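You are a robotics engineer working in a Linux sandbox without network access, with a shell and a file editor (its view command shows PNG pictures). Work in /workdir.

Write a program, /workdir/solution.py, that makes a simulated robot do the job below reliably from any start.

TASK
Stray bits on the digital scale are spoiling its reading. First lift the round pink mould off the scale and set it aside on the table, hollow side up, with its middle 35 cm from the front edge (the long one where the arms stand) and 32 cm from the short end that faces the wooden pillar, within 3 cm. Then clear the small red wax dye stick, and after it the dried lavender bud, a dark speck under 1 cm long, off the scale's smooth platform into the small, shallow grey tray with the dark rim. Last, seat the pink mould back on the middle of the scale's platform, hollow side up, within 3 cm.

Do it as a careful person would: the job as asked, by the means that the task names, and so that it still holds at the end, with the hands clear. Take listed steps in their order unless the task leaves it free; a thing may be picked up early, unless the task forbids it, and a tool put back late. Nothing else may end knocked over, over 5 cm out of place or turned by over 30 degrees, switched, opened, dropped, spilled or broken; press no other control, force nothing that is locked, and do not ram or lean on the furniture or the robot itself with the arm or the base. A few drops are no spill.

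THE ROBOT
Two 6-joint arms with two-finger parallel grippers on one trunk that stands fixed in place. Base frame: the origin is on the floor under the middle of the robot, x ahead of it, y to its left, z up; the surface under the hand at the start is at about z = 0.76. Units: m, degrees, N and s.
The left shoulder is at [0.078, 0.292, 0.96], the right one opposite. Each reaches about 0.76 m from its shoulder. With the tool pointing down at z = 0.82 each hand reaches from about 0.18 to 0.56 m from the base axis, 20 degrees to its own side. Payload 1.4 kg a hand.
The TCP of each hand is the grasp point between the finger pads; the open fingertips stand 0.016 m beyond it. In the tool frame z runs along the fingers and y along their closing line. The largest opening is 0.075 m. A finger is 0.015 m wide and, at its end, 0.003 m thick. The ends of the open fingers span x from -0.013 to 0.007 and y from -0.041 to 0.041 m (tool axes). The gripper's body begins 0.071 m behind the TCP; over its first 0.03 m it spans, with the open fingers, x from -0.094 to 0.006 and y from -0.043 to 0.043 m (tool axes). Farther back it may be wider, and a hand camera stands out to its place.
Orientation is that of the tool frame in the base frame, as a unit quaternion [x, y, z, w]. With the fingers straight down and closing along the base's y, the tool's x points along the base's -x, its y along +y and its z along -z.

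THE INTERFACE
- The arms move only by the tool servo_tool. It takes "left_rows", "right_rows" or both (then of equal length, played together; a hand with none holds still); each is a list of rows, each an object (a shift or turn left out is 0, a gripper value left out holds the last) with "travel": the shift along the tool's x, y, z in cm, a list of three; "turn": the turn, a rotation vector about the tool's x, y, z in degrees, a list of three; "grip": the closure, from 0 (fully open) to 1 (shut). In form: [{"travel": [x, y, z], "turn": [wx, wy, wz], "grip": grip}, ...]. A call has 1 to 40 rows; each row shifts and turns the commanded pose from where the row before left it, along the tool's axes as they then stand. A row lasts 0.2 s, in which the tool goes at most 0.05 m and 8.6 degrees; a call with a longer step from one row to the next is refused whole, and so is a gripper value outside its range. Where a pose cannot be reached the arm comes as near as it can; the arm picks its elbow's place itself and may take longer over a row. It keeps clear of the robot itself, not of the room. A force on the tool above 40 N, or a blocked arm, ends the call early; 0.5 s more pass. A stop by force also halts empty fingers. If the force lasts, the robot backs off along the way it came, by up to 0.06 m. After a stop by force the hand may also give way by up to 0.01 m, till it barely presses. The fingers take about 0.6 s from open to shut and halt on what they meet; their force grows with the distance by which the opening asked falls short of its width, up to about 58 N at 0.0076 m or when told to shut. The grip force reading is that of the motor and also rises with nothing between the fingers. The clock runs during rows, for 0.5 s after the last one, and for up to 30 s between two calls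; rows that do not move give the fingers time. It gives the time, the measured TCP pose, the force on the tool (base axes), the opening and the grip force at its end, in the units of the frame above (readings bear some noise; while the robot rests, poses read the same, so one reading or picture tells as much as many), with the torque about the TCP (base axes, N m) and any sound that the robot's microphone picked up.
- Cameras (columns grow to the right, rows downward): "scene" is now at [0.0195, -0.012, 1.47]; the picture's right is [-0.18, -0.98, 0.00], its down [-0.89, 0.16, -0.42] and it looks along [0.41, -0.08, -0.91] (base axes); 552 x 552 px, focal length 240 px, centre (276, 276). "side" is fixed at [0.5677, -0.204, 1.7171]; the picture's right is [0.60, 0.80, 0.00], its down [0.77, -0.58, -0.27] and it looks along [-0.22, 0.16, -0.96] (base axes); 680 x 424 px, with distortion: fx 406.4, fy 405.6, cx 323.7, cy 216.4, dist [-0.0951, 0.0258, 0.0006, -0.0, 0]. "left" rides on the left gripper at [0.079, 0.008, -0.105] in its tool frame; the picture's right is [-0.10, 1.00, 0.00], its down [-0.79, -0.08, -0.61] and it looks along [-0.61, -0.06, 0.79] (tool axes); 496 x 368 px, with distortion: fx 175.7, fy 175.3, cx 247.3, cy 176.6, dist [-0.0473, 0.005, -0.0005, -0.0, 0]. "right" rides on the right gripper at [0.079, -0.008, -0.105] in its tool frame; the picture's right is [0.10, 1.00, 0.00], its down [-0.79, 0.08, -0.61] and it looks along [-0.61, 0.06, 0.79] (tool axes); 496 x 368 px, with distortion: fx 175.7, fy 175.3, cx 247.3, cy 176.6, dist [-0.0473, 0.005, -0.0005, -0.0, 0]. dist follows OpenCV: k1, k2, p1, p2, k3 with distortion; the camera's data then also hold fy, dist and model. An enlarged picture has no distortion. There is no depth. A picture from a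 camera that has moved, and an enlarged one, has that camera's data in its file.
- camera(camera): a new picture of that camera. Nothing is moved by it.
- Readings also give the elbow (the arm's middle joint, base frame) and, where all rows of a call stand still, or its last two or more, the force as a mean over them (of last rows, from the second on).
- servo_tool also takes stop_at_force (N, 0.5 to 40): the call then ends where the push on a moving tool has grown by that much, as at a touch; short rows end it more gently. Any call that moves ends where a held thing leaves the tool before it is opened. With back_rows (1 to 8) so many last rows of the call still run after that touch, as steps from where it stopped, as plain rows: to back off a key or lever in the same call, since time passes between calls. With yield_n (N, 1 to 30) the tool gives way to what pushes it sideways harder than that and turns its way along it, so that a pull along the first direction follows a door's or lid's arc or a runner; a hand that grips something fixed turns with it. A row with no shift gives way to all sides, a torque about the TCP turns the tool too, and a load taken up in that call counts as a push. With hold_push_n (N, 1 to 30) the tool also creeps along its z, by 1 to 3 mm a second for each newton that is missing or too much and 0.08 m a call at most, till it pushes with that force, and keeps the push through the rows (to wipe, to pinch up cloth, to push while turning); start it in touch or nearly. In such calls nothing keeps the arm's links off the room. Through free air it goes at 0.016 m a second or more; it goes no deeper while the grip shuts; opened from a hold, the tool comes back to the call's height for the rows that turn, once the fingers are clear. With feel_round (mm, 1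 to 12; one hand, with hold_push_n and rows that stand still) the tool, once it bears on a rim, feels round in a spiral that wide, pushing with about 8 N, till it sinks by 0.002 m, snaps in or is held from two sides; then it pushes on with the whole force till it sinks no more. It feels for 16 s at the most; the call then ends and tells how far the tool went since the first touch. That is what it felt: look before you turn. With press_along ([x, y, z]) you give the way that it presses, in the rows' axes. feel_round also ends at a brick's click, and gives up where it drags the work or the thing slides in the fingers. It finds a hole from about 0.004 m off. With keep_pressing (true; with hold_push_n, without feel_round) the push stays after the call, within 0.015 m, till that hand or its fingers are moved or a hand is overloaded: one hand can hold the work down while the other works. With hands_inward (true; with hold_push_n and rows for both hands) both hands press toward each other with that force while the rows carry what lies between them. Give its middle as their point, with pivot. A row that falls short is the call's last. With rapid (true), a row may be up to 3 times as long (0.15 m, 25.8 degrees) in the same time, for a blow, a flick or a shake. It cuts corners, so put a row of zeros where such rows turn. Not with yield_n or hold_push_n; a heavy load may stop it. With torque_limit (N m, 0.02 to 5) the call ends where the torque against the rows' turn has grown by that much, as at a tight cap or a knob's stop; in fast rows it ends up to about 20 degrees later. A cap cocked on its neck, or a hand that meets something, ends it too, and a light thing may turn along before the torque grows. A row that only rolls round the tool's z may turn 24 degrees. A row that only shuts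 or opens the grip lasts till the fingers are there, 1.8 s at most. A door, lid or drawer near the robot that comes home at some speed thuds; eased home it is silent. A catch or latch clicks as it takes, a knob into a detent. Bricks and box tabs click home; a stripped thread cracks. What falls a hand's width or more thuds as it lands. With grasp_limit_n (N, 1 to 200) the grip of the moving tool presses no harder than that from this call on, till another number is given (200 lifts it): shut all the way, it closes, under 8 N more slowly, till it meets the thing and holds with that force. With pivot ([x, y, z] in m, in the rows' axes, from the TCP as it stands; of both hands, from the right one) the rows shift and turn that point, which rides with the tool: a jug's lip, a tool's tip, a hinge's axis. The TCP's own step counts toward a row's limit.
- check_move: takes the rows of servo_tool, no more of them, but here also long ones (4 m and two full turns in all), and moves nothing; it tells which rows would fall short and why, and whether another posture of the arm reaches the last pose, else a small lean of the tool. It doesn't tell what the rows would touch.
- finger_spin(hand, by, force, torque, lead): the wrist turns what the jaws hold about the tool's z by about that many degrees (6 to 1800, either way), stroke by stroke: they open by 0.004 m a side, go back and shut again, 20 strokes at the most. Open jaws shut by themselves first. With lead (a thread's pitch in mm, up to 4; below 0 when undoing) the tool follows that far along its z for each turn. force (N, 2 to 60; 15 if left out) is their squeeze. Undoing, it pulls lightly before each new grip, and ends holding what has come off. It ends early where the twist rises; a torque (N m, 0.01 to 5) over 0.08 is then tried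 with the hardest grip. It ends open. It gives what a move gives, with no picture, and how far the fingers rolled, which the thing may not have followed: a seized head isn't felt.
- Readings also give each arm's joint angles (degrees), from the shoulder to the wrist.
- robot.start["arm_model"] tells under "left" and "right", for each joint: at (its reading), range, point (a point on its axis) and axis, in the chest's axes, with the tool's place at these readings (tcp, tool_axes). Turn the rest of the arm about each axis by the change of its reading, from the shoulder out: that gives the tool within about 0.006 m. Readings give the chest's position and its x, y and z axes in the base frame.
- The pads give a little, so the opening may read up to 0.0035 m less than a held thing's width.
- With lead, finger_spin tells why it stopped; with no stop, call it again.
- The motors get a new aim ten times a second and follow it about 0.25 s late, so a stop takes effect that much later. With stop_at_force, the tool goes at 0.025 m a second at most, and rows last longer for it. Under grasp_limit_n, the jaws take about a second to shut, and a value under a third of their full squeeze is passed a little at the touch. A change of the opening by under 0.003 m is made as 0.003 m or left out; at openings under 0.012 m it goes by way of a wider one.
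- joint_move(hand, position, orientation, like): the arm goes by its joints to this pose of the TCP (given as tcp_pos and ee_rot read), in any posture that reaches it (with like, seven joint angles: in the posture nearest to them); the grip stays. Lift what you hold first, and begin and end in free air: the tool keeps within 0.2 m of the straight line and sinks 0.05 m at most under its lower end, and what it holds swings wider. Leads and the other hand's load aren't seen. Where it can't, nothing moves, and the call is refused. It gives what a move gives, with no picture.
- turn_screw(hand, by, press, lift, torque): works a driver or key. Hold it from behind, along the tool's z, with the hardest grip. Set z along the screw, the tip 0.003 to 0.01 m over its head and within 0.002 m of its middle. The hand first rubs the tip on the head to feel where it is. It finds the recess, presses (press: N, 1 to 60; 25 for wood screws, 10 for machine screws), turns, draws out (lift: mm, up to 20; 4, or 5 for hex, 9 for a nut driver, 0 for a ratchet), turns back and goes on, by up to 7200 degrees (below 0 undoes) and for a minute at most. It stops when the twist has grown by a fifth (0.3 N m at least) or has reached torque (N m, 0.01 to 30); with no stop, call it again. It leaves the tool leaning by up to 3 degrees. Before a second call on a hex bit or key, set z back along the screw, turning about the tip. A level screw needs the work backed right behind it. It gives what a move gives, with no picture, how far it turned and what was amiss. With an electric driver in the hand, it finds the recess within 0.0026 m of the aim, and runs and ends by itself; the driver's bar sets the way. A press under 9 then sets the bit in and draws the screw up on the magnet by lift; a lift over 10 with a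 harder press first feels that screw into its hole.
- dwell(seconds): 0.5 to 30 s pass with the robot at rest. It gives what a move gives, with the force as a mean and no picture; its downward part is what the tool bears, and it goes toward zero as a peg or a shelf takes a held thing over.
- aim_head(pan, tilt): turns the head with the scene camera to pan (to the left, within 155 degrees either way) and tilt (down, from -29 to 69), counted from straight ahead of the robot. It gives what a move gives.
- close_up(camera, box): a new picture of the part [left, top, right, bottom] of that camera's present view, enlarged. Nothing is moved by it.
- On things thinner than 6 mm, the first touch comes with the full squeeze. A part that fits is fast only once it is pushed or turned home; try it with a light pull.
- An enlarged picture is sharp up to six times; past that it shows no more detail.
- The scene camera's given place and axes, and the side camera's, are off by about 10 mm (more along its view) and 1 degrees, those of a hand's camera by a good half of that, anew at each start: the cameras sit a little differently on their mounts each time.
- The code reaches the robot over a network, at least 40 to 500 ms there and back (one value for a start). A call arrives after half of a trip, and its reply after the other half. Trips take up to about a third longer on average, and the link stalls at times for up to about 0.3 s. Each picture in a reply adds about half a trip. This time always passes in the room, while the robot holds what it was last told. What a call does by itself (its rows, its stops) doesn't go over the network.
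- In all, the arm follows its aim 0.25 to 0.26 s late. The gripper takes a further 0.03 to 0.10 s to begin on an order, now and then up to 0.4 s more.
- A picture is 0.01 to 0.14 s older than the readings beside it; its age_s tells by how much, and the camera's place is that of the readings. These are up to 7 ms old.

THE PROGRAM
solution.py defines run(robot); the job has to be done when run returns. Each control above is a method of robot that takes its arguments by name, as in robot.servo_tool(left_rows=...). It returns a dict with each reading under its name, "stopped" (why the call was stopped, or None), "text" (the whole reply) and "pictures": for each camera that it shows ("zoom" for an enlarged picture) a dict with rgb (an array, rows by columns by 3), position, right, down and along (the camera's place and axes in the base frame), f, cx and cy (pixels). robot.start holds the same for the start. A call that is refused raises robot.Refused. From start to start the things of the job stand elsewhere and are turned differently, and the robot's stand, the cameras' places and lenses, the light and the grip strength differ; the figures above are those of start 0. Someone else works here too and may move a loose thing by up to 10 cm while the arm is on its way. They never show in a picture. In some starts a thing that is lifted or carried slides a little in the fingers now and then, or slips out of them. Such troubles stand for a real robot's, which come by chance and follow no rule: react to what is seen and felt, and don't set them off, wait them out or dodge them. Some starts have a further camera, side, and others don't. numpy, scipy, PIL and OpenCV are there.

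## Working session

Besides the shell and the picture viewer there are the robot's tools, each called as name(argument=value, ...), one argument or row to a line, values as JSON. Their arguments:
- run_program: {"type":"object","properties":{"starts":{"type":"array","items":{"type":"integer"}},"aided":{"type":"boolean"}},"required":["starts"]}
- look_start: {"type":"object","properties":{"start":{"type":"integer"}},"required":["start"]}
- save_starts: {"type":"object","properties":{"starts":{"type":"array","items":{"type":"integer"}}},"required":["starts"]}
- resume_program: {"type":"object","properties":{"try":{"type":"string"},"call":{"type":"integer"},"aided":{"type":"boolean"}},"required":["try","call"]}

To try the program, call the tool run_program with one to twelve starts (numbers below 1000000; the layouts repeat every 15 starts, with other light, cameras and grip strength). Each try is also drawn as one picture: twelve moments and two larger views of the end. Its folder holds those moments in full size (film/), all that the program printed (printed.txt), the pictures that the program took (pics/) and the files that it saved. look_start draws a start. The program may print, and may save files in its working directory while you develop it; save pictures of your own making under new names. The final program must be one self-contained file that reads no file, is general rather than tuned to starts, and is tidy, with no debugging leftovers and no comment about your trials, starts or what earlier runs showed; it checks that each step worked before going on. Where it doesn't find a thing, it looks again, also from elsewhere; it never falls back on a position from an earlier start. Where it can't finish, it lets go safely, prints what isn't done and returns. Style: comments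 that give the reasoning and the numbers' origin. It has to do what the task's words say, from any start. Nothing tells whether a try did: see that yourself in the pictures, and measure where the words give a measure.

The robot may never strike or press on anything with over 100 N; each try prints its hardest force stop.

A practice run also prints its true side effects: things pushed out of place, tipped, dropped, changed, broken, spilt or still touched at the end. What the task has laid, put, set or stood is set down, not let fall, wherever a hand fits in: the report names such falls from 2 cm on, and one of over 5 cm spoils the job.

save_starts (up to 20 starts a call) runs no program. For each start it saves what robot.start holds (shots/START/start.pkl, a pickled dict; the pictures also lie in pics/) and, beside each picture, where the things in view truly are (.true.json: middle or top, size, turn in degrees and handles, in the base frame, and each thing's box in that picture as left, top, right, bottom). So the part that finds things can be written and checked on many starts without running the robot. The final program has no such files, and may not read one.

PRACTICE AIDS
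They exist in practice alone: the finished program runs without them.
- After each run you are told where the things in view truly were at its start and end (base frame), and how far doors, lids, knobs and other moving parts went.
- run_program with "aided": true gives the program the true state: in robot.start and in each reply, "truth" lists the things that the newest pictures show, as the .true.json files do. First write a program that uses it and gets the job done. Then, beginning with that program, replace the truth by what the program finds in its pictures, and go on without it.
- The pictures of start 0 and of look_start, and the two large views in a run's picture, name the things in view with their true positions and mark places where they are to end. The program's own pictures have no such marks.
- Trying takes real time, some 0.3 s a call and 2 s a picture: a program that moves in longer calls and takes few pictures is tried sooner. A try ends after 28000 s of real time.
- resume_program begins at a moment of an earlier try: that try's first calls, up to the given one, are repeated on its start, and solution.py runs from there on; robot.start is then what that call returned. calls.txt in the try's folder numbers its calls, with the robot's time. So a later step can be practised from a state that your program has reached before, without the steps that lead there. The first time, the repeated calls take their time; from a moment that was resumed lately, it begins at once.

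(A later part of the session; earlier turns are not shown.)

```bash
cd /workdir && cat src/a_base.py src/b_see.py
```

```text
"""Clear a digital scale: mould aside, wax stick and lavender bud into the tray, mould back.

The scale is the measuring standard. Its edges, fitted in a picture, give that camera's true
pose, which corrects the scene camera and calibrates the right arm, whose readings are several
millimetres and degrees off. Each thing is found again with the hand camera just before it is
touched, heights are felt, and after each step a new look at the table decides what comes next.

Lengths are in metres and headings in degrees. Sizes of things are measured from pictures.
"""
from dataclasses import dataclass, replace

import cv2
import numpy as np
from scipy import ndimage
from scipy.optimize import least_squares
from scipy.sparse.csgraph import dijkstra
from scipy.spatial.transform import Rotation

# From the task.
TABLE = 0.76
FROM_FRONT, FROM_END = 0.35, 0.32
FULL_GAP = 0.075

# The things: length, width and height.
SCALE_HEIGHT = 0.041
PLATFORM = TABLE + SCALE_HEIGHT
PLATFORM_HALF = np.array([0.0717, 0.095])
PANEL_LENGTH = 0.037                        # the sloping part with the buttons, at the scale's -y end
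MOULD = np.array([0.073, 0.073, 0.022])
MOULD_WALL = 0.015                          # from the flower-shaped hollow to the outside
STICK = np.array([0.060, 0.020, 0.013])
BUD = np.array([0.009, 0.0035, 0.003])
TRAY = np.array([0.098, 0.066, 0.012])
TRAY_INSIDE = np.array([0.088, 0.056])
TRAY_FLOOR = TABLE + 0.003
LEVELS = (PLATFORM, TRAY_FLOOR, TABLE)      # where things can lie

# The point that all moves refer to, in the tool frame: midway between the fingertips' corners on
# the camera's side. The hand camera sees these corners, and they are lowest when the tool leans.
TIP = np.array([0.006, 0.0, 0.016])
UP = np.array([0.0, 0.0, 1.0])


class Trouble(Exception):
    """A step did not work out; a new look decides how to go on."""


# ---------------------------------------------------------------------------- geometry

def spin(vector):
    """The rotation matrix of a rotation vector in radians."""
    return cv2.Rodrigues(np.array(vector, float))[0]


def spin_of(matrix):
    return Rotation.from_matrix(matrix).as_rotvec()


def about_z(degrees):
    return spin(np.radians(degrees) * UP)


def facing(yaw, tilt):
    """Tool axes with the camera behind the fingers, as seen along the heading yaw, the jaws
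    closing level across that heading, and the fingers leaning forward by tilt."""
    return about_z(yaw) @ spin([0, -np.radians(tilt), 0]) @ np.diag([-1.0, 1.0, -1.0])


def heading(vector):
    return np.degrees(np.arctan2(vector[1], vector[0]))


def yaw_of(axes):
    return heading(np.cross(axes[:, 1], UP))


def tilt_of(axes):
    return np.degrees(np.arcsin(-axes[2, 0]))


def wrapped(degrees):
    return (degrees + 180) % 360 - 180


def at_height(point, z):
    return np.array([point[0], point[1], z])


def apart(a, b):
    """Distance as seen from above."""
    return float(np.hypot(a[0] - b[0], a[1] - b[1]))


def rounded_shape(size):
    """Points whose convex hull is the mould or the stick, rounded edges included."""
    arc = np.radians([0, 30, 60, 90])
    if size is MOULD:
        rings = [(radius - edge * (1 - np.cos(a)), z + way * edge * (np.sin(a) - 1)) for a in arc
                 for radius, z, way, edge in ((0.0366, MOULD[2], 1, 0.003), (0.0351, 0, -1, 0.004))]
        return np.array([[radius * np.cos(a), radius * np.sin(a), z] for radius, z in rings
                         for a in np.radians(np.arange(0, 360, 5))])
    edge = 0.0041
    corner = size / 2 - edge + edge * np.array(
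        [[np.cos(a) * np.cos(b), np.sin(a) * np.cos(b), np.sin(b)] for a in arc for b in arc])
    return np.vstack([corner * [i, j, k] for i in (-1, 1) for j in (-1, 1) for k in (-1, 1)]) + UP * size[2] / 2


@dataclass
class Thing:
    """The middle of a thing's underside, its heading and its size. One that has fallen askew
    is then tipped about its middle, by slope degrees, down toward the heading downhill."""
    foot: np.ndarray
    yaw: float
    size: np.ndarray
    slope: float = 0.0
    downhill: float = 0.0

    def world(self, local):
        half = UP * self.size[2] / 2
        tipping = spin(about_z(self.downhill)[:, 1] * np.radians(self.slope))
        return self.foot + half + (np.asarray(local) - half) @ (tipping @ about_z(self.yaw)).T

    def local(self, points):
        return (np.asarray(points) - self.foot) @ about_z(self.yaw)

    def outside(self, points):
        """How far points lie outside its outline as seen from above; negative inside."""
        local = self.local(points)[..., :2]
        if self.size is MOULD:
            return np.linalg.norm(local, axis=-1) - MOULD[0] / 2
        over = np.abs(local) - self.size[:2] / 2
        return np.linalg.norm(np.maximum(over, 0), axis=-1) + np.minimum(over.max(axis=-1), 0)

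    @property
    def top(self):
        return self.foot[2] + self.size[2] + self.overhang

    @property
    def bottom(self):
        return self.foot[2] - self.overhang

    @property
    def overhang(self):
        """How much farther it reaches up and down than it would if it lay level."""
        if not self.slope:
            return 0.0
        return self.foot[2] - self.world(rounded_shape(self.size))[:, 2].min()


class Scale(Thing):
    """The whole scale, panel included. The panel lies toward its own -y."""

    def __init__(self, middle, yaw):
        self.middle = at_height(middle, PLATFORM)
        foot = self.middle + about_z(yaw) @ [0, -PANEL_LENGTH / 2, -SCALE_HEIGHT]
        super().__init__(foot, yaw, np.r_[2 * PLATFORM_HALF + [0, PANEL_LENGTH], SCALE_HEIGHT])
        self.panel = Thing(self.world([0, -PLATFORM_HALF[1], 0]), yaw, self.size - [0, 2 * PLATFORM_HALF[1], 0])

    def off_platform(self, points):
        """How far points lie beyond the platform's nearest edge; negative on it."""
        local = (np.asarray(points) - self.middle) @ about_z(self.yaw)
        return (np.abs(local[..., :2]) - PLATFORM_HALF).max(axis=-1)


class View:
    """An undistorted picture, with its camera's pose corrected by world = turn @ given + shift."""

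    def __init__(self, picture, turn=np.eye(3), shift=np.zeros(3)):
        self.rgb = cv2.GaussianBlur(picture["rgb"].astype(np.float32), (0, 0), 0.7)
        self.position = turn @ picture["position"] + shift
        self.axes = turn @ np.array([picture["right"], picture["down"], picture["along"]]).T
        self.f = picture["f"]
        self.centre = np.array([picture["cx"], picture["cy"]]) - 0.5   # OpenCV counts pixel middles
        self.size = np.array(self.rgb.shape[1::-1])

    def project(self, points):
        seen = (np.asarray(points) - self.position) @ self.axes
        return self.centre + self.f * seen[..., :2] / np.maximum(seen[..., 2:], 1e-3)

    def ray(self, pixels):
        flat = (np.asarray(pixels) - self.centre) / self.f
        return flat @ self.axes[:, :2].T + self.axes[:, 2]

    def hit(self, pixels, z):
        """Where the pixels' rays meet the level plane at height z."""
        ray = self.ray(pixels)
        return self.position + ray * (z - self.position[2]) / np.minimum(ray[..., 2:], -1e-3)

    def pixels_per_metre(self, point):
        return self.f / max((point - self.position) @ self.axes[:, 2], 0.02)

    def shows(self, pixels, margin=3):
        return np.all((pixels > margin) & (pixels < self.size - 1 - margin), axis=-1)

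    def colours(self, pixels):
        pixels = pixels.astype(np.float32)
        return cv2.remap(self.rgb, pixels[..., 0], pixels[..., 1], cv2.INTER_LINEAR,
                         borderMode=cv2.BORDER_REPLICATE)

    def plan(self, middle, reach, step):
        """The level plane through middle, redrawn as seen from above: its points, their
        colours, and which of them the picture shows. Rows go along y and columns along x."""
        steps = np.arange(-reach, reach + step / 2, step)
        points = middle + np.dstack([*np.meshgrid(steps, steps), np.zeros((len(steps),) * 2)])
        pixels = self.project(points)
        return points, self.colours(pixels), self.shows(pixels)


# ---------------------------------------------------------------------------- seeing the scale

def scale_edges():
    """Points on the scale's clear edges, from the platform's middle, with each edge's direction
    (counter-clockwise from above) and kind: 1 round the light display, -1 round the dark field
    that holds it, 0 round the platform. The figures are millimetres; the panel slopes by 40 deg."""
    def panel(across, down):
        return np.array([across, -114.2 - down * 0.766, -17.0 - down * 0.643])

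    def ring(corners, counts, trim, kind):
        for a, b, count in zip(corners, corners[1:] + corners[:1], counts):
            inward = (b - a) * trim / np.linalg.norm(b - a)
            yield a + inward, b - inward, count, kind

    x, y = 1000 * PLATFORM_HALF
    display = [panel(-32.35, 8.75), panel(8.2, 8.75), panel(8.2, -8.75), panel(-32.35, -8.75)]
    platform = [np.array([i * x, j * y, 0]) for i, j in ((-1, -1), (1, -1), (1, 1), (-1, 1))]
    lines = [*ring(display, (8, 4, 8, 4), 3, 1), *ring(platform, (20, 28, 20, 28), 5, 0),
             (panel(-56, 15.9), panel(26, 15.9), 14, -1), (panel(26, -15.9), panel(-56, -15.9), 14, -1),
             (panel(-66.1, -7), panel(-66.1, 7), 5, -1), (panel(41.6, 2), panel(41.6, -2), 3, -1)]
    points = np.vstack([np.linspace(a, b, count) for a, b, count, _ in lines]) / 1000
    along = np.vstack([[(b - a) / np.linalg.norm(b - a)] * count for a, b, count, _ in lines])
    return points, along, np.hstack([[kind] * count for _, _, count, kind in lines])


EDGE_POINTS, EDGE_ALONG, EDGE_KIND = scale_edges()
DISPLAY = EDGE_POINTS[EDGE_KIND == 1]


def find_displays(view):
    """Outlines of light, convex holes in dark patches; the greenest, likeliest display first."""
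    grey = view.rgb.mean(axis=2)
    found = []
    for share in (0.5, 0.62):
        dark = (grey < share * np.percentile(grey, 80)).astype(np.uint8)
        outlines, family = cv2.findContours(dark, cv2.RETR_CCOMP, cv2.CHAIN_APPROX_NONE)
        for outline, links in zip(outlines, [] if family is None else family[0]):
            area = cv2.contourArea(outline)
            if links[3] >= 0 and area > max(40, 0.85 * cv2.contourArea(cv2.convexHull(outline))):
                inside = cv2.drawContours(np.zeros_like(dark), [outline], 0, 1, -1) > 0
                red, green, blue = np.log(np.median(view.rgb[inside], axis=0) + 8)
                found.append((green - (red + blue) / 2, outline[:, 0].astype(float)))
    return [outline for _, outline in sorted(found, key=lambda item: -item[0])]


def match_edges(view, points, along, kind, reach):
    """Search across each expected edge, reach pixels either way, for the real one."""
    pixels = view.project(points)
    tangent = view.project(points + 0.001 * along) - pixels
    tangent /= np.linalg.norm(tangent, axis=1, keepdims=True) + 1e-9
    normal = tangent @ [[0, 1], [-1, 0]]
    steps = np.arange(-reach - 2, reach + 2.01, 0.5)
    line = pixels[:, None] + steps[:, None] * normal[:, None]
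    colours = sum(view.colours(line + side * tangent[:, None]) for side in (-1.5, 0, 1.5)) / 3
    grey, logs = colours.mean(axis=2), np.log(colours + 8)
    green = logs[..., 1] - (logs[..., 0] + logs[..., 2]) / 2
    fall = (grey[:, :-4] - grey[:, 4:]) / (np.median(grey, axis=1, keepdims=True) + 8)
    # The platform may be as bright as the table, but it is greener. Black fingers and red
    # things in front of it make edges that are not its own.
    foreign = ((ndimage.minimum_filter1d(grey, 13) < 62)
               | (ndimage.maximum_filter1d(logs[..., 0] - logs[..., 1], 13) > 0.12))[:, 2:-2]
    rim = np.hypot(fall, 4 * np.maximum(green[:, :-4] - green[:, 4:], 0)) * ~foreign
    strength, steps = np.where(kind[:, None] == 0, rim, kind[:, None] * fall), steps[2:-2]
    best = np.argmax(strength * np.exp(-0.5 * (steps / reach) ** 2), axis=1).clip(1, len(steps) - 2)
    a, b, c = (strength[np.arange(len(best)), best + i] for i in (-1, 0, 1))
    offset = steps[best] + 0.5 * np.clip(0.5 * (a - c) / np.minimum(a - 2 * b + c, -1e-6), -1, 1)
    good = (b > np.where(kind == 0, 0.05, 0.2)) & (a > 0) & (c > 0) & (np.abs(offset) < reach)
    return pixels + offset[:, None] * normal, normal, good & view.shows(pixels)


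@dataclass
class ScaleFit:
    """Where the scale appears to be, how many edge points agree, and the covariance of its
    shift and turn about the pivot that the fit was given."""
    middle: np.ndarray
    axes: np.ndarray
    support: int
    covariance: np.ndarray


def fit_scale(view, scale, display, pivot, doubt):
    """Fit the scale's edges in six degrees of freedom, beginning with its display on the given
    outline. doubt is how far the camera's axes may be off, in degrees."""
    axes = about_z(scale.yaw)
    points = scale.middle + EDGE_POINTS @ axes.T
    anchor = points[EDGE_KIND == 1].mean(axis=0)
    depth = (anchor - view.position) @ view.axes[:, 2]
    first = view.position + depth * view.ray(display.mean(axis=0)) - anchor
    prior = np.r_[[0.03] * 3, np.radians([doubt] * 3)]

    def moved(x, these):
        return pivot + x[:3] + (these - pivot) @ spin(x[3:]).T

    # The panel's edges are unmistakable and come first; then the search narrows on all edges.
    x = np.r_[first, np.zeros(3)]
    for number, reach in enumerate((0.005, 0.003, 0.008, 0.005, 0.003, 0.0015, 0.0015)):
        use = (EDGE_KIND != 0) | (number >= 2)
        reach = max(2.5, reach * view.f / np.linalg.norm(scale.middle - view.position))
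        pixels, normal, good = match_edges(view, moved(x, points[use]),
                                           EDGE_ALONG[use] @ (spin(x[3:]) @ axes).T, EDGE_KIND[use], reach)

        def misfit(x):
            across = np.sum((view.project(moved(x, points[use])) - pixels) * normal, axis=1)
            return np.r_[across[good], 0.5 * x / prior]

        result = least_squares(misfit, x, loss="cauchy", f_scale=max(0.5, reach / 5), x_scale=prior)
        x = result.x
    # Neighbouring edge points err alike, so each counts as good to 1.5 pixels only.
    covariance = 1.5 ** 2 * np.linalg.inv(result.jac.T @ result.jac + np.diag(prior ** -2.0))
    support = int(np.sum(np.abs(result.fun[:-6]) < 0.8))
    return ScaleFit(moved(x, scale.middle), spin(x[3:]) @ axes, support, covariance)


def best_fit(fits):
    """The fit with the most support, if at least half of the 156 edge points agree."""
    best = None
    for fit in fits:
        if best is None or fit.support > best.support:
            best = fit
        if best.support > 110:
            break
    return best if best and best.support >= 78 else None


def refit_scale(view, scale, pivot, doubt):
    """Fit a scale whose place is roughly known."""
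    expected = view.project(scale.middle + DISPLAY @ about_z(scale.yaw).T)
    area = cv2.contourArea(cv2.convexHull(expected.astype(np.float32)))
    displays = [outline for outline in find_displays(view)
                if 0.5 * area < cv2.contourArea(outline.astype(np.float32)) < 2 * area]
    return best_fit(fit_scale(view, scale, outline, pivot, doubt) for outline in displays[:6])


def search_scale(view):
    """Find the scale anywhere: try each outline of the display's size, both ways round."""
    def fits():
        middle = DISPLAY.mean(axis=0)
        for outline in find_displays(view):
            flat = view.hit(outline, PLATFORM + middle[2])[:, :2].astype(np.float32)
            centre, (length, width), yaw = cv2.minAreaRect(flat)
            if length < width:
                length, width, yaw = width, length, yaw + 90
            if 0.032 < length < 0.055 and 0.006 < width < 0.026:
                for yaw in (yaw, yaw + 180):
                    guess = Scale(np.r_[centre, 0] - about_z(yaw) @ middle, wrapped(yaw))
                    yield fit_scale(view, guess, outline, guess.middle, 3)
    return best_fit(fits())


# ---------------------------------------------------------------------------- seeing red things

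def redness(colours):
    """About 0.4 on the mould and the stick and about 0 on the table, whatever the light."""
    red, green = colours[..., 0], colours[..., 1]
    return (red - green) / (red + green + 20)


def is_red(colours):
    """Both have more blue than green in them, unlike the orange things on the table."""
    return (redness(colours) > 0.22) & (colours[..., 2] > colours[..., 1] - 20)


def red_outline(view, mask, scale):
    """The mask's outline to a fraction of a pixel, where it is the thing's own: not where a
    dark finger, another red thing, the platform's edge or the picture's border cuts it."""
    outlines = cv2.findContours(mask.astype(np.uint8), cv2.RETR_EXTERNAL, cv2.CHAIN_APPROX_NONE)[0]
    outline = max(outlines, key=len)[:, 0].astype(float)
    normal = (np.roll(outline, -3, axis=0) - np.roll(outline, 3, axis=0)) @ [[0, 1], [-1, 0]]
    normal /= np.linalg.norm(normal, axis=1, keepdims=True) + 1e-9
    normal *= np.sign(np.sum(normal * (outline - outline.mean(axis=0))))
    every = max(1, len(outline) // 150)
    outline, normal = outline[::every], normal[::every]
    colours = view.colours(outline[:, None] + np.arange(-4, 4.1, 0.5)[:, None] * normal[:, None])
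    excess = colours[..., 0] - colours[..., 1]
    share = np.clip((excess - excess[:, -1:]) / (excess[:, :1] - excess[:, -1:] + 1e-6), 0, 1)
    offset = 0.5 * share[:, 1:].sum(axis=1) - 3.25    # half a pixel outward: the rim is shaded
    own = (colours[:, -1].mean(axis=1) > 60) & (excess[:, 0] > 2 * np.abs(excess[:, -1]))
    beyond = scale.off_platform(view.hit(outline, PLATFORM))
    if beyond.min() > -0.01:
        own &= beyond > 0.01
    return (outline + offset[:, None] * normal)[own & view.shows(outline, 5)]


def beyond_hull(points, pixels):
    """How far the pixels lie outside the points' convex hull; negative inside."""
    hull = points[cv2.convexHull(points.astype(np.float32), returnPoints=False)[:, 0]]
    side = np.roll(hull, -1, axis=0) - hull
    length = np.linalg.norm(side, axis=1)
    real = length > 1e-3
    normal = side[real] @ [[0, -1], [1, 0]] / length[real, None]
    return np.max(pixels @ normal.T - np.sum(normal * hull[real], axis=1), axis=1)


def fit_outline(view, outline, guess):
    """Move and turn a thing until its silhouette fits the outline; a level guess stays level. Its
    height is free, so its apparent size tells its distance. Returns the thing and the misfit in
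    metres that 70 % of the outline stay within."""
    shape = rounded_shape(guess.size)
    zoom = view.pixels_per_metre(guess.foot)

    def thing(x):
        fall = about_z(guess.downhill)[:2, 0] * guess.slope + (x[4:] if guess.slope else 0)
        return Thing(guess.foot + x[:3] / 1000, guess.yaw + x[3], guess.size, np.hypot(*fall), heading(fall))

    def misfit(x):
        return np.r_[beyond_hull(view.project(thing(x).world(shape)), outline), x[2] / 30, x[3:] / 100]

    x = np.zeros(6 if guess.slope else 4)
    for tolerance in (0.003 * zoom, 0.7):
        result = least_squares(misfit, x, loss="cauchy", f_scale=tolerance, max_nfev=25, ftol=1e-3)
        x = result.x
    return thing(x), np.percentile(np.abs(result.fun[:len(outline)]), 70) / zoom


def silhouette(view, thing):
    hull = cv2.convexHull(view.project(thing.world(rounded_shape(thing.size))).astype(np.float32))
    return cv2.fillConvexPoly(np.zeros(view.rgb.shape[:2], np.uint8), np.int32(hull.round()), 1) > 0


def red_patches(view, without=None):
    """Masks of the red patches, the largest first, leaving out a known thing's silhouette."""
    red = ndimage.binary_fill_holes(is_red(view.rgb))
    if without is not None:
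        margin = int(2 + 0.002 * view.pixels_per_metre(without.foot))
        red &= ~ndimage.binary_dilation(silhouette(view, without), iterations=margin)
    labels, count = ndimage.label(ndimage.binary_opening(red, iterations=2))
    areas = np.bincount(labels.ravel())
    return [labels == i for i in sorted(range(1, count + 1), key=lambda i: -areas[i])[:6] if areas[i] > 100]


def off_level(thing, scale):
    """How far its apparent size puts it above or below anything that it could lie on there."""
    levels = LEVELS if scale.off_platform(thing.foot) < 0.03 else (TRAY_FLOOR, TABLE)
    return min(abs(thing.bottom - level) for level in levels)


def explains(view, thing, mask, scale):
    """Whether most of the thing is red in the picture, where no finger hides it, and its size
    fits its distance to a tenth; the camera's own height may be 15 mm off."""
    inside = silhouette(view, thing) & (view.rgb.max(axis=2) > 75)
    return (inside.sum() > 100 and (inside & mask).sum() > 0.6 * inside.sum()
            and off_level(thing, scale) < 0.015 + 0.1 * np.linalg.norm(thing.foot - view.position))


def hollow_shade(view, mould):
    """The brightness just inside the edge of the mould's hollow as a share of that just outside:
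    about 0.6 if the hollow is there, and 1 on the flat underside. A face that is turned away
    tells nothing and gets a value in between."""
    face = mould.world(UP * MOULD[2])
    if (face - mould.world(0 * UP)) @ (view.position - face) < 0:
        return 0.85
    ring = np.array([[np.cos(a), np.sin(a), 0] for a in np.radians(np.arange(0, 360, 10))])
    radii = np.array([0.016, 0.0175, 0.019, 0.0225, 0.024, 0.0255])
    red = view.colours(view.project(mould.world(UP * MOULD[2] + radii[:, None, None] * ring)))[..., 0]
    return red[:3].mean() / red[3:].mean()


def doubt_of(thing, misfit, near, scale):
    """For comparing fits: 1 mm of misfit weighs as much as 3 cm in height or half a metre of way."""
    return misfit + 0.03 * off_level(thing, scale) + 0.002 * apart(thing.foot, near)


def find_mould(view, near, scale):
    """The mould as it appears, level or leaning on something, within 0.5 m of near."""
    found = []
    for mask in red_patches(view):
        depth = ndimage.distance_transform_edt(mask)
        middle = view.hit(np.argwhere(depth > 0.9 * depth.max()).mean(axis=0)[::-1], near[2] + MOULD[2] / 2)
        zoom = view.pixels_per_metre(middle)
        if apart(middle, near) > 0.5 or depth.max() < 0.018 * zoom:
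            continue
        # The stick may touch it in the picture, so only the outline of the wide part counts.
        wide, outline = 0.7 * depth.max(), red_outline(view, mask, scale)
        away = ndimage.map_coordinates(ndimage.distance_transform_edt(depth < wide), outline.T[::-1], order=0)
        outline = outline[away < wide + 0.002 * zoom + 1]
        if len(outline) < 40:
            continue
        foot = at_height(middle, near[2])
        fits = [fit_outline(view, outline, Thing(foot, 0, MOULD))]
        # A level mould fits to half a millimetre. Else it may lean; two leans share one outline,
        # and the height of its lowest point and the place of the hollow tell them apart.
        if doubt_of(*fits[0], fits[0][0].foot, scale) > 0.0006:
            fits += [fit_outline(view, outline, Thing(foot, 0, MOULD, 55, way)) for way in (0, 90, 180, 270)]
        for mould, misfit in fits:
            log('mouldfit', mould.foot * 1000, 'slope %.0f mis %.2f off %.1f shade %.2f' % (mould.slope, misfit * 1000, off_level(mould, scale) * 1000, hollow_shade(view, mould)), explains(view, mould, mask, scale)) if 'mouldfit' in LOG else 0 #DBG
            if (not mould.slope or 6 < mould.slope < 100) and misfit < 0.0012 and explains(view, mould, mask, scale):
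                doubt = doubt_of(mould, misfit, near, scale) + 0.002 * hollow_shade(view, mould) + 0.0004 * (mould.slope > 0)
                found.append((doubt, replace(mould, yaw=mould.downhill)))
    return min(found, key=lambda item: item[0])[1] if found else None


def find_stick(view, near, scale, mould):
    """The stick as it appears, lying flat or on edge, within 0.5 m of near."""
    found = []
    for mask in red_patches(view, mould):
        flat = view.hit(np.argwhere(mask)[:, ::-1], near[2] + STICK[2] / 2)[:, :2].astype(np.float32)
        centre, (length, width), yaw = cv2.minAreaRect(flat)
        if length < width:
            length, width, yaw = width, length, yaw + 90
        outline = red_outline(view, mask, scale)
        if apart(centre, near) > 0.5 or len(outline) < 30 or not (0.03 < length < 0.11 and width < 0.06):
            continue
        # On edge and nearer, it has much the same outline as flat, so the height decides.
        for size, handicap in ((STICK, 0), (STICK[[0, 2, 1]], 0.0002)):
            stick, misfit = fit_outline(view, outline, Thing(at_height(centre, near[2]), yaw, size))
            if misfit < 0.0015 and explains(view, stick, mask, scale):
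                found.append((doubt_of(stick, misfit, near, scale) + handicap, stick))
    return min(found, key=lambda item: item[0])[1] if found else None
```

```bash
cd /workdir && cat src/c_see2.py src/d_arm.py
```

```text
# ---------------------------------------------------------------------------- seeing the rest

def open_ground(view, points, scale):
    """Which of the points are in the picture and not behind the scale, a red thing or a broad
    black one, which is the robot."""
    width = max(3, int(0.004 * view.pixels_per_metre(points.reshape(-1, 3).mean(axis=0))))
    black = cv2.morphologyEx(np.uint8(view.rgb.mean(axis=2) < 50), cv2.MORPH_OPEN, np.ones((width, width)))
    covered = cv2.dilate(black | (redness(view.rgb) > 0.15), np.ones((5, 5)))
    pixels = view.project(points)
    column, row = np.moveaxis(np.clip(pixels, 0, view.size - 1).astype(int), -1, 0)
    sight = view.position - points
    behind = points + sight * (PLATFORM - points[..., 2:]) / sight[..., 2:]
    return view.shows(pixels) & (covered[row, column] == 0) & (scale.outside(points) > 0.003) & (scale.off_platform(behind) > 0)


def tray_guesses(view, near, reach, scale):
    """Places and headings at which all four sides of a tray-sized rectangle are darker than
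    what lies just outside them, the best first."""
    step = 0.002
    points, colours, _ = view.plan(at_height(near, TABLE + TRAY[2]), 1.2 * reach + 0.075, step)
    light = np.log(ndimage.minimum_filter(colours.mean(axis=2), 2) + 8)
    light[~open_ground(view, points, scale)] = np.nan
    centre = (len(light) - 1) / 2
    half = np.round(TRAY[:2] / 2 / step).astype(int)
    guesses = []
    for yaw in range(-90, 90, 5):
        turning = cv2.getRotationMatrix2D((centre, centre), yaw, 1)
        turned = cv2.warpAffine(light, turning, light.shape, borderValue=np.nan)
        sides = []
        for axis, own, other in ((1, *half), (0, *half[::-1])):
            for way in (-1, 1):
                rim, table = (np.roll(turned, -way * (own + out), axis) for out in (-2, 6))
                # A hidden stretch counts a little, so that fingers may cover part of the tray.
                contrast = np.nan_to_num(np.clip(table - rim, -0.1, 0.3), nan=0.06)
                sides.append(ndimage.uniform_filter1d(contrast, 2 * other - 6, 1 - axis))
        score = np.mean(sides, axis=0) + np.min(sides, axis=0)
        row, column = np.unravel_index(np.argmax(score), score.shape)
        x, y = cv2.invertAffineTransform(turning) @ [column, row, 1]
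        foot = at_height(points[0, 0] + [x * step, y * step, 0], TABLE)
        guesses.append((score[row, column], Thing(foot, yaw, TRAY)))
    return [tray for score, tray in sorted(guesses, key=lambda item: -item[0])[:10] if score > 0.18]


def fit_tray(view, tray, scale):
    """Fit the tray's outer edge, where the picture gets brighter outward. Returns the length of
    edge that agrees and the tray; that length is 0 if much of the edge in view does not."""
    outward = np.array([[1.0, 0, 0], [-1, 0, 0], [0, 1, 0], [0, -1, 0]])
    counts = (17, 17, 27, 27)                                       # a point every 3 mm
    spots = np.vstack([way * TRAY / 2 + np.outer(np.linspace(-1, 1, count), np.cross(way, UP) * (TRAY / 2 - 0.008))
                       for way, count in zip(outward, counts)])
    outward = np.repeat(outward, counts, axis=0)
    for reach in (0.010, 0.006, 0.004):
        points, normal = tray.world(spots), outward @ about_z(tray.yaw).T
        # On the sides turned away from the camera the outline is the rim, elsewhere the foot
        # with 2 mm of shadow.
        far = np.sum(normal * (points - view.position), axis=1, keepdims=True) > 0
        points += np.where(far, UP * TRAY[2], 0.002 * normal)
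        steps = np.arange(-reach - 0.0015, reach + 0.0016, 0.0005)
        points = points[:, None] + steps[:, None] * normal[:, None]
        light = np.log(view.colours(view.project(points)).mean(axis=2) + 8)
        # Of two rises, wall to rim and rim to table, the one that ends at the table's brightness.
        rise = (light[:, 6:] - light[:, :-6]) * (light[:, 6:] > light.max(axis=1, keepdims=True) - 0.15)
        seen = open_ground(view, points, scale).all(axis=1)
        good = seen & (rise.max(axis=1) > 0.07)
        if good.sum() < 20:
            return 0, tray
        offset = steps[3:-3][rise.argmax(axis=1)][good]
        effect = np.c_[outward[good, :2], np.cross(spots, outward)[good, 2]]
        result = least_squares(lambda x: np.r_[effect @ x - offset, x * [0.1, 0.1, 0.01]], np.zeros(3),
                               loss="cauchy", f_scale=reach / 4, x_scale=[0.01, 0.01, 0.1])
        tray = Thing(tray.world([*result.x[:2], 0]), tray.yaw + np.degrees(result.x[2]), TRAY)
    agree = np.abs(result.fun[:-3]) < 0.0025
    both_ways = min(np.sum(agree & (outward[good, axis] != 0)) for axis in (0, 1)) >= 6
    return 0.003 * agree.sum() * (both_ways and agree.sum() > 0.6 * seen.sum()), tray


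def find_tray(view, near, reach, scale, known):
    """It takes 12 cm of the tray's edge to find it anew, and 8 cm to confirm a known place."""
    fits = [fit_tray(view, guess, scale) for guess in tray_guesses(view, near, reach, scale)]
    if known is not None:
        length, tray = fit_tray(view, known, scale)
        fits.append((length + 0.04, tray))
    length, tray = max(fits, key=lambda fit: fit[0], default=(0, None))
    return tray if length > 0.12 else None


def find_specks(view, middle, reach):
    """Dark specks of the bud's size that lie at the height of middle, the darkest first. The bud
    is under half as bright as its ground; print and smudges are lighter or thinner."""
    step = 0.0005
    points, colours, shown = view.plan(middle + UP * BUD[2] / 2, reach, step)
    grey = cv2.GaussianBlur(colours.mean(axis=2), (0, 0), 1.0) + 1
    ground = cv2.morphologyEx(grey, cv2.MORPH_CLOSE, np.ones((21, 21), np.uint8))
    darkness = np.where(shown, grey / ground, 1)
    labels, _ = ndimage.label(darkness < 0.66)
    found = []
    for number, box in enumerate(ndimage.find_objects(labels), 1):
        box = tuple(slice(max(0, side.start - 14), side.stop + 14) for side in box)
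        core = labels[box] == number
        if not 12 <= core.sum() <= 600:
            continue
        darkest = np.unravel_index(np.argmin(np.where(core, darkness[box], 1)), core.shape)
        parts, _ = ndimage.label(grey[box] < (grey[box][darkest] + ground[box][darkest]) / 2)
        speck = parts == parts[darkest]
        around = ndimage.binary_dilation(speck, iterations=5)
        spots = points[box][speck]
        spread, axes = np.linalg.eigh(np.cov(spots[:, :2].T))
        width, length = 4 * np.sqrt(np.abs(spread))                 # the axes of an even ellipse
        # A fingertip or a wall's shadow runs on to the border of the patch; the bud ends.
        alone = not (speck[[0, -1]].any() or speck[:, [0, -1]].any()) and shown[box][around].all()
        if alone and 0.005 < length < 0.017 and 0.002 < width < 0.009 and np.mean(is_red(colours[box][around])) < 0.3:
            found.append((darkness[box][darkest], Thing(at_height(spots.mean(axis=0), middle[2]), heading(axes[:, 1]), BUD)))
    return [speck for dark, speck in sorted(found, key=lambda item: item[0]) if dark < 0.6]


def find_table_edge(view, start, outward, turns, things):
    """The table's edge beyond start, toward the heading outward give or take one of turns: the
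    line along which the beige floor begins. The bluish table must come close to that line, but
    its last 4 cm may be in the robot's shadow. Returns the outward normal and a point on it."""
    step, lag = 0.002, 2
    out, side = np.meshgrid(np.arange(0, 0.62, step), np.arange(-0.4, 0.4, 0.004), indexing="ij")
    best = (0.04, None)                                             # 4 cm of clear edge at least
    for turn in turns:
        axes = about_z(outward + turn)
        points = at_height(start, TABLE) + np.dstack([out, side, 0 * out]) @ axes.T
        pixels = view.project(points)
        colours = view.colours(pixels)
        usable = view.shows(pixels) & (redness(colours) < 0.15)
        for thing in things:
            usable &= thing.outside(points) > 0.01 + thing.size[2]
        grey, blue = colours.mean(axis=2), np.log((colours[..., 2] + 8) / (colours[..., 0] + 8))
        lit = usable & (grey > 75)
        if lit.sum() < 200:
            continue
        beige = np.percentile(blue[lit], 80) - blue
        floor = np.clip((beige - 0.03) / 0.06, 0, 1) * np.clip((grey / np.median(grey[lit]) - 0.45) / 0.25, 0, 1)
        table_before = ndimage.maximum_filter1d(lit & (beige < 0.04), 21, axis=0, origin=10)
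        onset = (floor[2 * lag:] - floor[:-2 * lag]) * usable[2 * lag:] * (usable & table_before)[:-2 * lag]
        score = ndimage.uniform_filter1d(0.004 * onset.sum(axis=1), 3)
        if score.max() > best[0]:
            best = (score.max(), (axes[:, 0], start + axes[:, 0] * step * (score.argmax() + lag)))
    return best[1]


def find_fingertips(view, tcp, axes, gap, darkness):
    """The pixels of the open fingers' two tip corners. The fingers are taken to be what has less
    than the share darkness of the brightness of the table, which fills most of the picture."""
    grey = view.rgb.mean(axis=2)
    labels, _ = ndimage.label(grey < darkness * np.median(grey))
    dark = np.argwhere(labels)[:, ::-1]
    tips = []
    for side in (-1, 1):
        tip = tcp + axes @ (TIP + [0, side * (gap / 2 + 0.0015), 0])
        expected = view.project(tip)
        across = view.project(tip + 0.001 * axes[:, 1]) - expected
        millimetre = np.linalg.norm(across)
        across /= millimetre
        outward = np.array([across[1], -across[0]])
        root = view.project(tcp + axes @ [0.004, side * (gap / 2 + 0.008), -0.012])
        near = dark[np.abs(dark[:, 0] - expected[0]) < 18 * millimetre]
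        if not len(near):
            return None
        owners = labels[near[:, 1], near[:, 0]]
        finger = near[owners == owners[np.argmin(np.linalg.norm(near - root, axis=1))]]
        black = np.percentile(grey[finger[:, 1], finger[:, 0]], 25)
        # Finer: the farthest reach of what is darker than midway between finger and table.
        fine = finger[np.argmax(finger @ outward)] + np.dstack(np.meshgrid(*[np.arange(-12, 12.1, 0.25)] * 2))
        patch = view.colours(fine).mean(axis=2)
        parts, _ = ndimage.label(patch < (np.median(patch[:24]) + black) / 2)
        if not parts[48, 48] or np.any(parts[0] == parts[48, 48]):  # it does not end here
            return None
        inside = fine[parts == parts[48, 48]]
        height = inside @ outward
        tips.append(across * np.mean(inside[height > height.max() - millimetre] @ across) + outward * height.max())
    return np.array(tips)

# ---------------------------------------------------------------------------- the arm

class Linkage:
    """The right arm's six joints, in degrees, as robot.start describes them."""

    def __init__(self, start):
        model = start["arm_model"]["right"]
        chest, axes = np.array(start["chest position"]), np.array(start["chest axes"])
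        self.live = [i for i, (low, high) in enumerate(model["range"]) if high > low]
        self.home = np.array(model["at"])[self.live]
        self.axis = np.array(model["axis"])[self.live] @ axes
        self.point = np.array(model["point"])[self.live] @ axes + chest
        self.tool = (np.array(model["tool_axes"]) @ axes).T
        self.tip = np.array(model["tcp"]) @ axes + chest + self.tool @ TIP
        # Room for corrections at each joint's ends, and more where the elbow gets straight.
        self.low, self.high = (np.array(model["range"])[self.live] + [5, -5]).T
        self.low[2] = 36

    def place(self, joints):
        """The tip, the tool's axes, and their shift and turn for a radian of each joint."""
        turn, shift, hinges = np.eye(3), np.zeros(3), []
        for axis, point, angle in zip(self.axis, self.point, np.radians(joints - self.home)):
            axis, point = turn @ axis, turn @ point + shift
            step = spin(axis * angle)
            turn, shift = step @ turn, point + step @ (shift - point)
            hinges.append((axis, point))
        tip = turn @ self.tip + shift
        axis, point = np.array(hinges).transpose(1, 0, 2)
        return tip, turn @ self.tool, np.vstack([np.cross(axis, tip - point).T, axis.T])

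    def solve(self, tip, axes):
        """The joints for a pose, elbow up, or None if it is out of comfortable reach."""
        swing = heading(tip - self.point[0])
        joints = np.array([swing, 40, 70, 60, 90, wrapped(swing - yaw_of(axes))])
        at_ends = 0
        for _ in range(25):
            here, now, rates = self.place(joints)
            miss = np.r_[tip - here, spin_of(axes @ now.T)]
            if np.abs(miss).max() < 2e-4:
                return joints
            step = np.degrees(np.linalg.solve(rates.T @ rates + 1e-6 * np.eye(6), rates.T @ miss))
            wanted = joints + step * min(1, 25 / np.abs(step).max())
            joints = np.clip(wanted, self.low, self.high)
            at_ends += np.any(joints != wanted)
            if at_ends > 3:
                break
        return None


class Calibration:
    """How far the true tip and tool axes lie from the read ones, as a shift and a turn that
    depend on the posture: a Gaussian process over all that has been measured so far.

    Nearly all of the error acts like fixed offsets of the joints (up to a few degrees, most in
    the wrist) and of the arm's foot. A small rest changes smoothly with the posture."""

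    SPREAD = np.r_[np.radians([1.5, 1.5, 1.5, 3, 3, 3]), [0.012] * 3, np.radians([0.7] * 3)]
    REST = np.r_[[0.002] * 3, np.radians([0.5] * 3)]
    REST_RANGE = 30.0                                               # degrees of joint travel

    def __init__(self, linkage):
        self.linkage, self.measured, self.weights = linkage, [], None

    def causes(self, joints):
        _, axes, rates = self.linkage.place(joints)
        none = np.zeros((3, 3))
        return np.hstack([rates, np.block([[np.eye(3), none], [none, axes]])]) * self.SPREAD

    def covariances(self, joints):
        causes = self.causes(joints)
        return np.hstack([
            (causes @ others.T + np.diag(self.REST ** 2)
             * np.exp(-0.5 * np.sum((joints - posture) ** 2) / self.REST_RANGE ** 2)) @ rows.T
            for posture, others, rows, _ in self.measured])

    def add(self, joints, rows, error):
        """Note that rows @ (true error - error) has been measured as zero with unit variance."""
        self.measured.append((joints, self.causes(joints), rows, rows @ error))
        gram = np.vstack([rows @ self.covariances(posture) for posture, _, rows, _ in self.measured])
        values = np.hstack([values for *_, values in self.measured])
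        self.weights = np.linalg.solve(gram + np.eye(len(gram)), values)

    def error(self, joints):
        return self.covariances(joints) @ self.weights if self.measured else np.zeros(6)


def rows_between(start, end, pace):
    """servo_tool rows along a straight line, at most pace and 6 degrees each."""
    (tip, axes), (to, final) = start, end
    turn = spin_of(axes.T @ final)
    count = int(np.ceil(max(np.linalg.norm(to - tip) / pace, np.degrees(np.linalg.norm(turn)) / 6, 1)))
    rows = []
    for _ in range(count):
        following = axes @ spin(turn / count)
        travel = axes.T @ ((to - tip) / count - (following - axes) @ TIP)
        rows.append({"travel": (100 * travel).tolist(), "turn": np.degrees(turn / count).tolist()})
        axes = following
    return rows


def read_pose(reply, side):
    axes = Rotation.from_quat(reply[side + "_ee_rot"]).as_matrix()
    return np.array(reply[side + "_tcp_pos"]) + axes @ TIP, axes


def enlarge(robot, camera, pixels, size):
    """A close-up that holds the pixels, in the picture's own shape and at most sixfold."""
    low, high = np.clip([pixels.min(axis=0), pixels.max(axis=0)], 0, size)
    span = size * np.clip(np.max((high - low) / size), 1 / 6, 1)
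    corner = np.clip((low + high - span) / 2, 0, size - span)
    box = np.r_[corner, corner + span].astype(int).tolist()
    return robot.close_up(camera=camera, box=box)["pictures"]["zoom"]


def cube(middle, reach):
    """The corners of a level square, at the height of middle and 3 cm above it."""
    return middle + np.array([[x, y, z] for x in (-reach, reach) for y in (-reach, reach) for z in (0, 0.03)])


class Hand:
    """The right hand. tip and axes are where it truly is, as far as the calibration knows.

    Joint friction leaves it some 3 mm to the side of its aim and up to 10 mm above or below,
    so fine moves are made as nudges from the present aim, by what the readings still lack."""

    def __init__(self, robot):
        self.robot = robot
        self.linkage = Linkage(robot.start)
        self.calibration = Calibration(self.linkage)
        self.take(robot.start)
        self.aim = self.read
        # The camera in the tool's axes, counted from the tip.
        picture = robot.camera(camera="right")["pictures"]["right"]
        self.lens = View(picture, self.read[1].T, -self.read[1].T @ self.read[0])
        self.distortion = picture.get("dist", [0, 0])[:2]
        self.lens_offset = np.zeros(3)

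    def take(self, reply):
        self.read = read_pose(reply, "right")
        self.joints = np.array(reply["right_joint angles"])[self.linkage.live]
        self.gap, self.force = reply["right_finger_gap"], reply["right_finger_force"]
        self.reply = reply #DBG
        self.update()

    def update(self):
        self.error = self.calibration.error(self.joints)
        self.tip, self.axes = self.read[0] + self.error[:3], spin(self.error[3:]) @ self.read[1]

    def learn(self, shift, turn, rows):
        """Take a measurement: the hand is really shifted and turned by so much from where it
        was thought to be. rows weigh the six components by their certainty."""
        error = np.r_[self.error[:3] + shift, spin_of(spin(turn) @ spin(self.error[3:]))]
        self.calibration.add(self.joints, rows, error)
        self.update()
        log('  learn', shift * 1000, np.degrees(turn), '-> error', self.error[:3] * 1000, np.degrees(self.error[3:])) #DBG

    def learn_height(self, rise, doubt):
        self.learn(UP * rise, np.zeros(3), np.array([[0, 0, 1 / doubt, 0, 0, 0]]))

    def as_read(self, tip, axes):
        """What the readings will be with the hand truly at this pose, and the joints there."""
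        error, joints = self.error, None
        for _ in range(2):
            joints = self.linkage.solve(tip - error[:3], spin(-error[3:]) @ axes)
            if joints is not None:
                error = self.calibration.error(joints)
        return (tip - error[:3], spin(-error[3:]) @ axes), joints

    def reaches(self, tip, axes):
        return self.as_read(tip, axes)[1] is not None

    def cramp(self, tip, axes):
        """How far forward a pose must shift to clear the robot. As check_move shows, the hand is
        kept 8 cm from the shoulder's axis, and ahead of x = 0.17 below z = 0.86."""
        x, y, z = (tip + hand_shape(FULL_GAP) @ axes.T).T
        ahead, beside = self.linkage.point[0, :2]
        least = np.maximum(ahead + np.sqrt(np.maximum(0, 0.08 ** 2 - (y - beside) ** 2)), 0.17 * (z < 0.86))
        return max(0, np.max(least - x))

    def play(self, rows, **options):
        for first in range(0, len(rows), 40):
            reply = self.robot.servo_tool(right_rows=rows[first:first + 40], **options)
            self.take(reply)
            logmove(self, len(rows)) #DBG
            if reply["stopped"]:
                self.aim = self.read                                # the other rows were not played
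                raise Trouble(f"a move ended early: {reply['stopped']}")
        if "out of reach" in reply["text"]:
            self.aim = self.read                                    # the robot goes on from where it got to

    def go(self, poses, pace):
        """Move along straight lines through true poses."""
        rows = []
        for pose in poses:
            following = self.as_read(*pose)[0]
            rows += rows_between(self.aim, following, pace)
            self.aim = following
        self.play(rows + [{}])

    def nudge(self, shift, turn=(0, 0, 0)):
        start, self.aim = self.aim, (self.aim[0] + shift, spin(turn) @ self.aim[1])
        self.play(rows_between(start, self.aim, 0.01))

    def creep(self, tip, axes, within):
        """Get to a pose in short steps, to within so much forward, sideways and in height. A
        step that friction swallows is made longer the next time."""
        frame = about_z(yaw_of(axes))
        gain = np.ones(3)
        for _ in range(20):
            miss, turn = (tip - self.tip) @ frame, spin_of(axes @ self.axes.T)
            off = np.abs(miss) > within
            if not off.any():
                return
            before = self.tip
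            step = np.clip(miss * np.where(off, gain, 0.3), -0.006, 0.006)
            self.nudge(frame @ step, 0.3 * turn * (np.linalg.norm(turn) > 0.02))
            gain = np.where(off & ((self.tip - before) @ frame * step < 0.2 * step ** 2), 1.5, 0.9)
        if np.any(np.abs((tip - self.tip) @ frame) > 2 * np.array(within)):
            raise Trouble("the hand does not get into place")

    def lift(self, height):
        """Rise straight up until the tip is at the given height."""
        for _ in range(6):
            if self.tip[2] > height - 0.004:
                return
            self.nudge(UP * (height - self.tip[2] + 0.003))

    def lower(self, tip, axes, beyond=0.0, lean=0.0):
        """Come down on the point in ever shorter steps, steering sideways by the readings. With
        beyond, go on past it by that much at most until something bears the hand, which then
        stops following; of the aim that it lacks, lean is kept. Returns whether it is borne.

        The joints give 0.3 N for a millimetre of lag, so such a touch presses with 2 or 3 N."""
        held_up = 0.0
        for _ in range(50):
            miss, height = tip - self.tip, self.tip[2]
            if miss[2] > beyond - 0.001:
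                return False
            step = np.clip(-0.5 * miss[2], 0.003, 0.015)
            steer = 0.0 if held_up else 0.6
            self.nudge(steer * miss * [1, 1, 0] - UP * step, 0.5 * steer * spin_of(axes @ self.axes.T))
            sunk = height - self.tip[2]
            held_up = held_up + step - sunk if sunk < 0.35 * step else 0.0
            # Friction alone can hold the hand up for 20 mm of aim after it has last risen, so
            # a touch well above the expected height takes more proof.
            if held_up > (0.007 if self.tip[2] < tip[2] + 0.007 else 0.028):
                self.nudge(UP * (held_up - lean))
                return True
        raise Trouble("the hand does not come down")

    def set_gap(self, gap):
        self.play([{"grip": float(np.clip(1 - gap / FULL_GAP, 0, 1))}])

    def squeeze(self, force):
        self.play([{"grip": 1.0}], grasp_limit_n=force)

    def picture(self, points=None):
        """A close-up from the hand camera, of the points or of its whole view."""
        pixels = np.array([[0, 0], self.lens.size])
        if points is not None:
            flat = (self.lens.project((points - self.tip) @ self.axes - self.lens_offset) - self.lens.centre) / self.lens.f
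            flat = flat.clip(-2, 2)
            square = np.sum(flat ** 2, axis=1, keepdims=True)
            bent = flat * (1 + self.distortion[0] * square + self.distortion[1] * square ** 2)
            pixels = self.lens.centre + self.lens.f * bent
        return enlarge(self.robot, "right", pixels, self.lens.size)

    def view(self, picture):
        turn = spin(self.error[3:])
        return View(picture, turn, self.tip + self.axes @ self.lens_offset - turn @ self.read[0])

    def find_own_tips(self):
        """Shift the camera so that it sees the open fingertips where they are. The two corners
        are 3.4 mm farther apart than the opening, which tells their distance from it."""
        view = self.view(self.picture(self.tip + np.array(
            [[x, y, 0] for x in (-0.035, 0.035) for y in (-0.062, 0.062)]) @ self.axes.T))
        # The fingers' faces are up to a third as bright as the table, depending on the light.
        for darkness in (0.45, 0.33, 0.22):
            pixels = find_fingertips(view, self.tip - self.axes @ TIP, self.axes, self.gap, darkness)
            if pixels is None:
                continue
            rays = view.ray(pixels) @ self.axes
            pair, span = np.c_[-rays[0], rays[1]], np.array([0, self.gap + 0.0034, 0])
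            depths = np.linalg.lstsq(pair, span, rcond=None)[0]
            offset = (self.tip - view.position) @ self.axes - depths @ rays / 2
            log('tips', offset * 1000, (pair @ depths - span) * 1000, darkness) #DBG
            if np.linalg.norm(pair @ depths - span) < 0.002 and np.linalg.norm(offset) < 0.025:
                self.lens_offset = self.lens_offset + offset
                return True
        return False

    def learn_from_scale(self, picture, scale):
        fit = refit_scale(self.view(picture), scale, self.tip, 8)
        log('scale fit', fit and fit.support, fit and np.sqrt(np.diag(fit.covariance)) * ([1000] * 3 + [57.3] * 3)) #DBG
        if fit is None:
            return False
        turn = about_z(scale.yaw) @ fit.axes.T
        shift = scale.middle + turn @ (self.tip - fit.middle) - self.tip
        if self.calibration.measured and (np.linalg.norm(shift) > 0.025 or np.linalg.norm(spin_of(turn)) > 0.09):
            return False                                            # too far from all else to be right
        play = np.diag(np.r_[[0.001] * 3, np.radians([0.25] * 3)] ** 2)   # backlash that is not read
        self.learn(shift, spin_of(turn), np.linalg.inv(np.linalg.cholesky(fit.covariance + play)))
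        return True


def hand_shape(gap):
    """Points on the fingers, the gripper's body and its camera, in tool axes from the tip. The
    fingers widen forward and thicken outward from their ends."""
    points = [[x, side * (gap / 2 + out), -back] for side in (-1, 1)
              for back, thick in ((0, 0.003), (0.008, 0.005), (0.016, 0.008), (0.035, 0.016), (0.06, 0.028))
              for out in (0, thick) for x in np.linspace(0, -0.011 - 0.9 * back, 3)]
    points += [[x, y, -0.087] for x in (0, -0.05, -0.1) for y in (-0.045, 0, 0.045)]
    points += [[0.073 + x, -0.008 + y, -0.121 + z] for x in (-0.02, 0.02) for y in (-0.02, 0.02) for z in (-0.02, 0.02)]
    return np.array(points)


def clearance(tip, axes, gap, things):
    """The least room between the hand at this pose and the things."""
    points = tip + hand_shape(gap) @ axes.T
    room = [0.05]
    for thing in things:
        beside = thing.outside(points)
        if thing.size is TRAY:                                      # only its rim is in the way
            beside = np.maximum(beside, -beside - (TRAY[0] - TRAY_INSIDE[0]) / 2)
        room.append(np.maximum(beside, points[:, 2] - thing.top).min())
    return min(room)
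```

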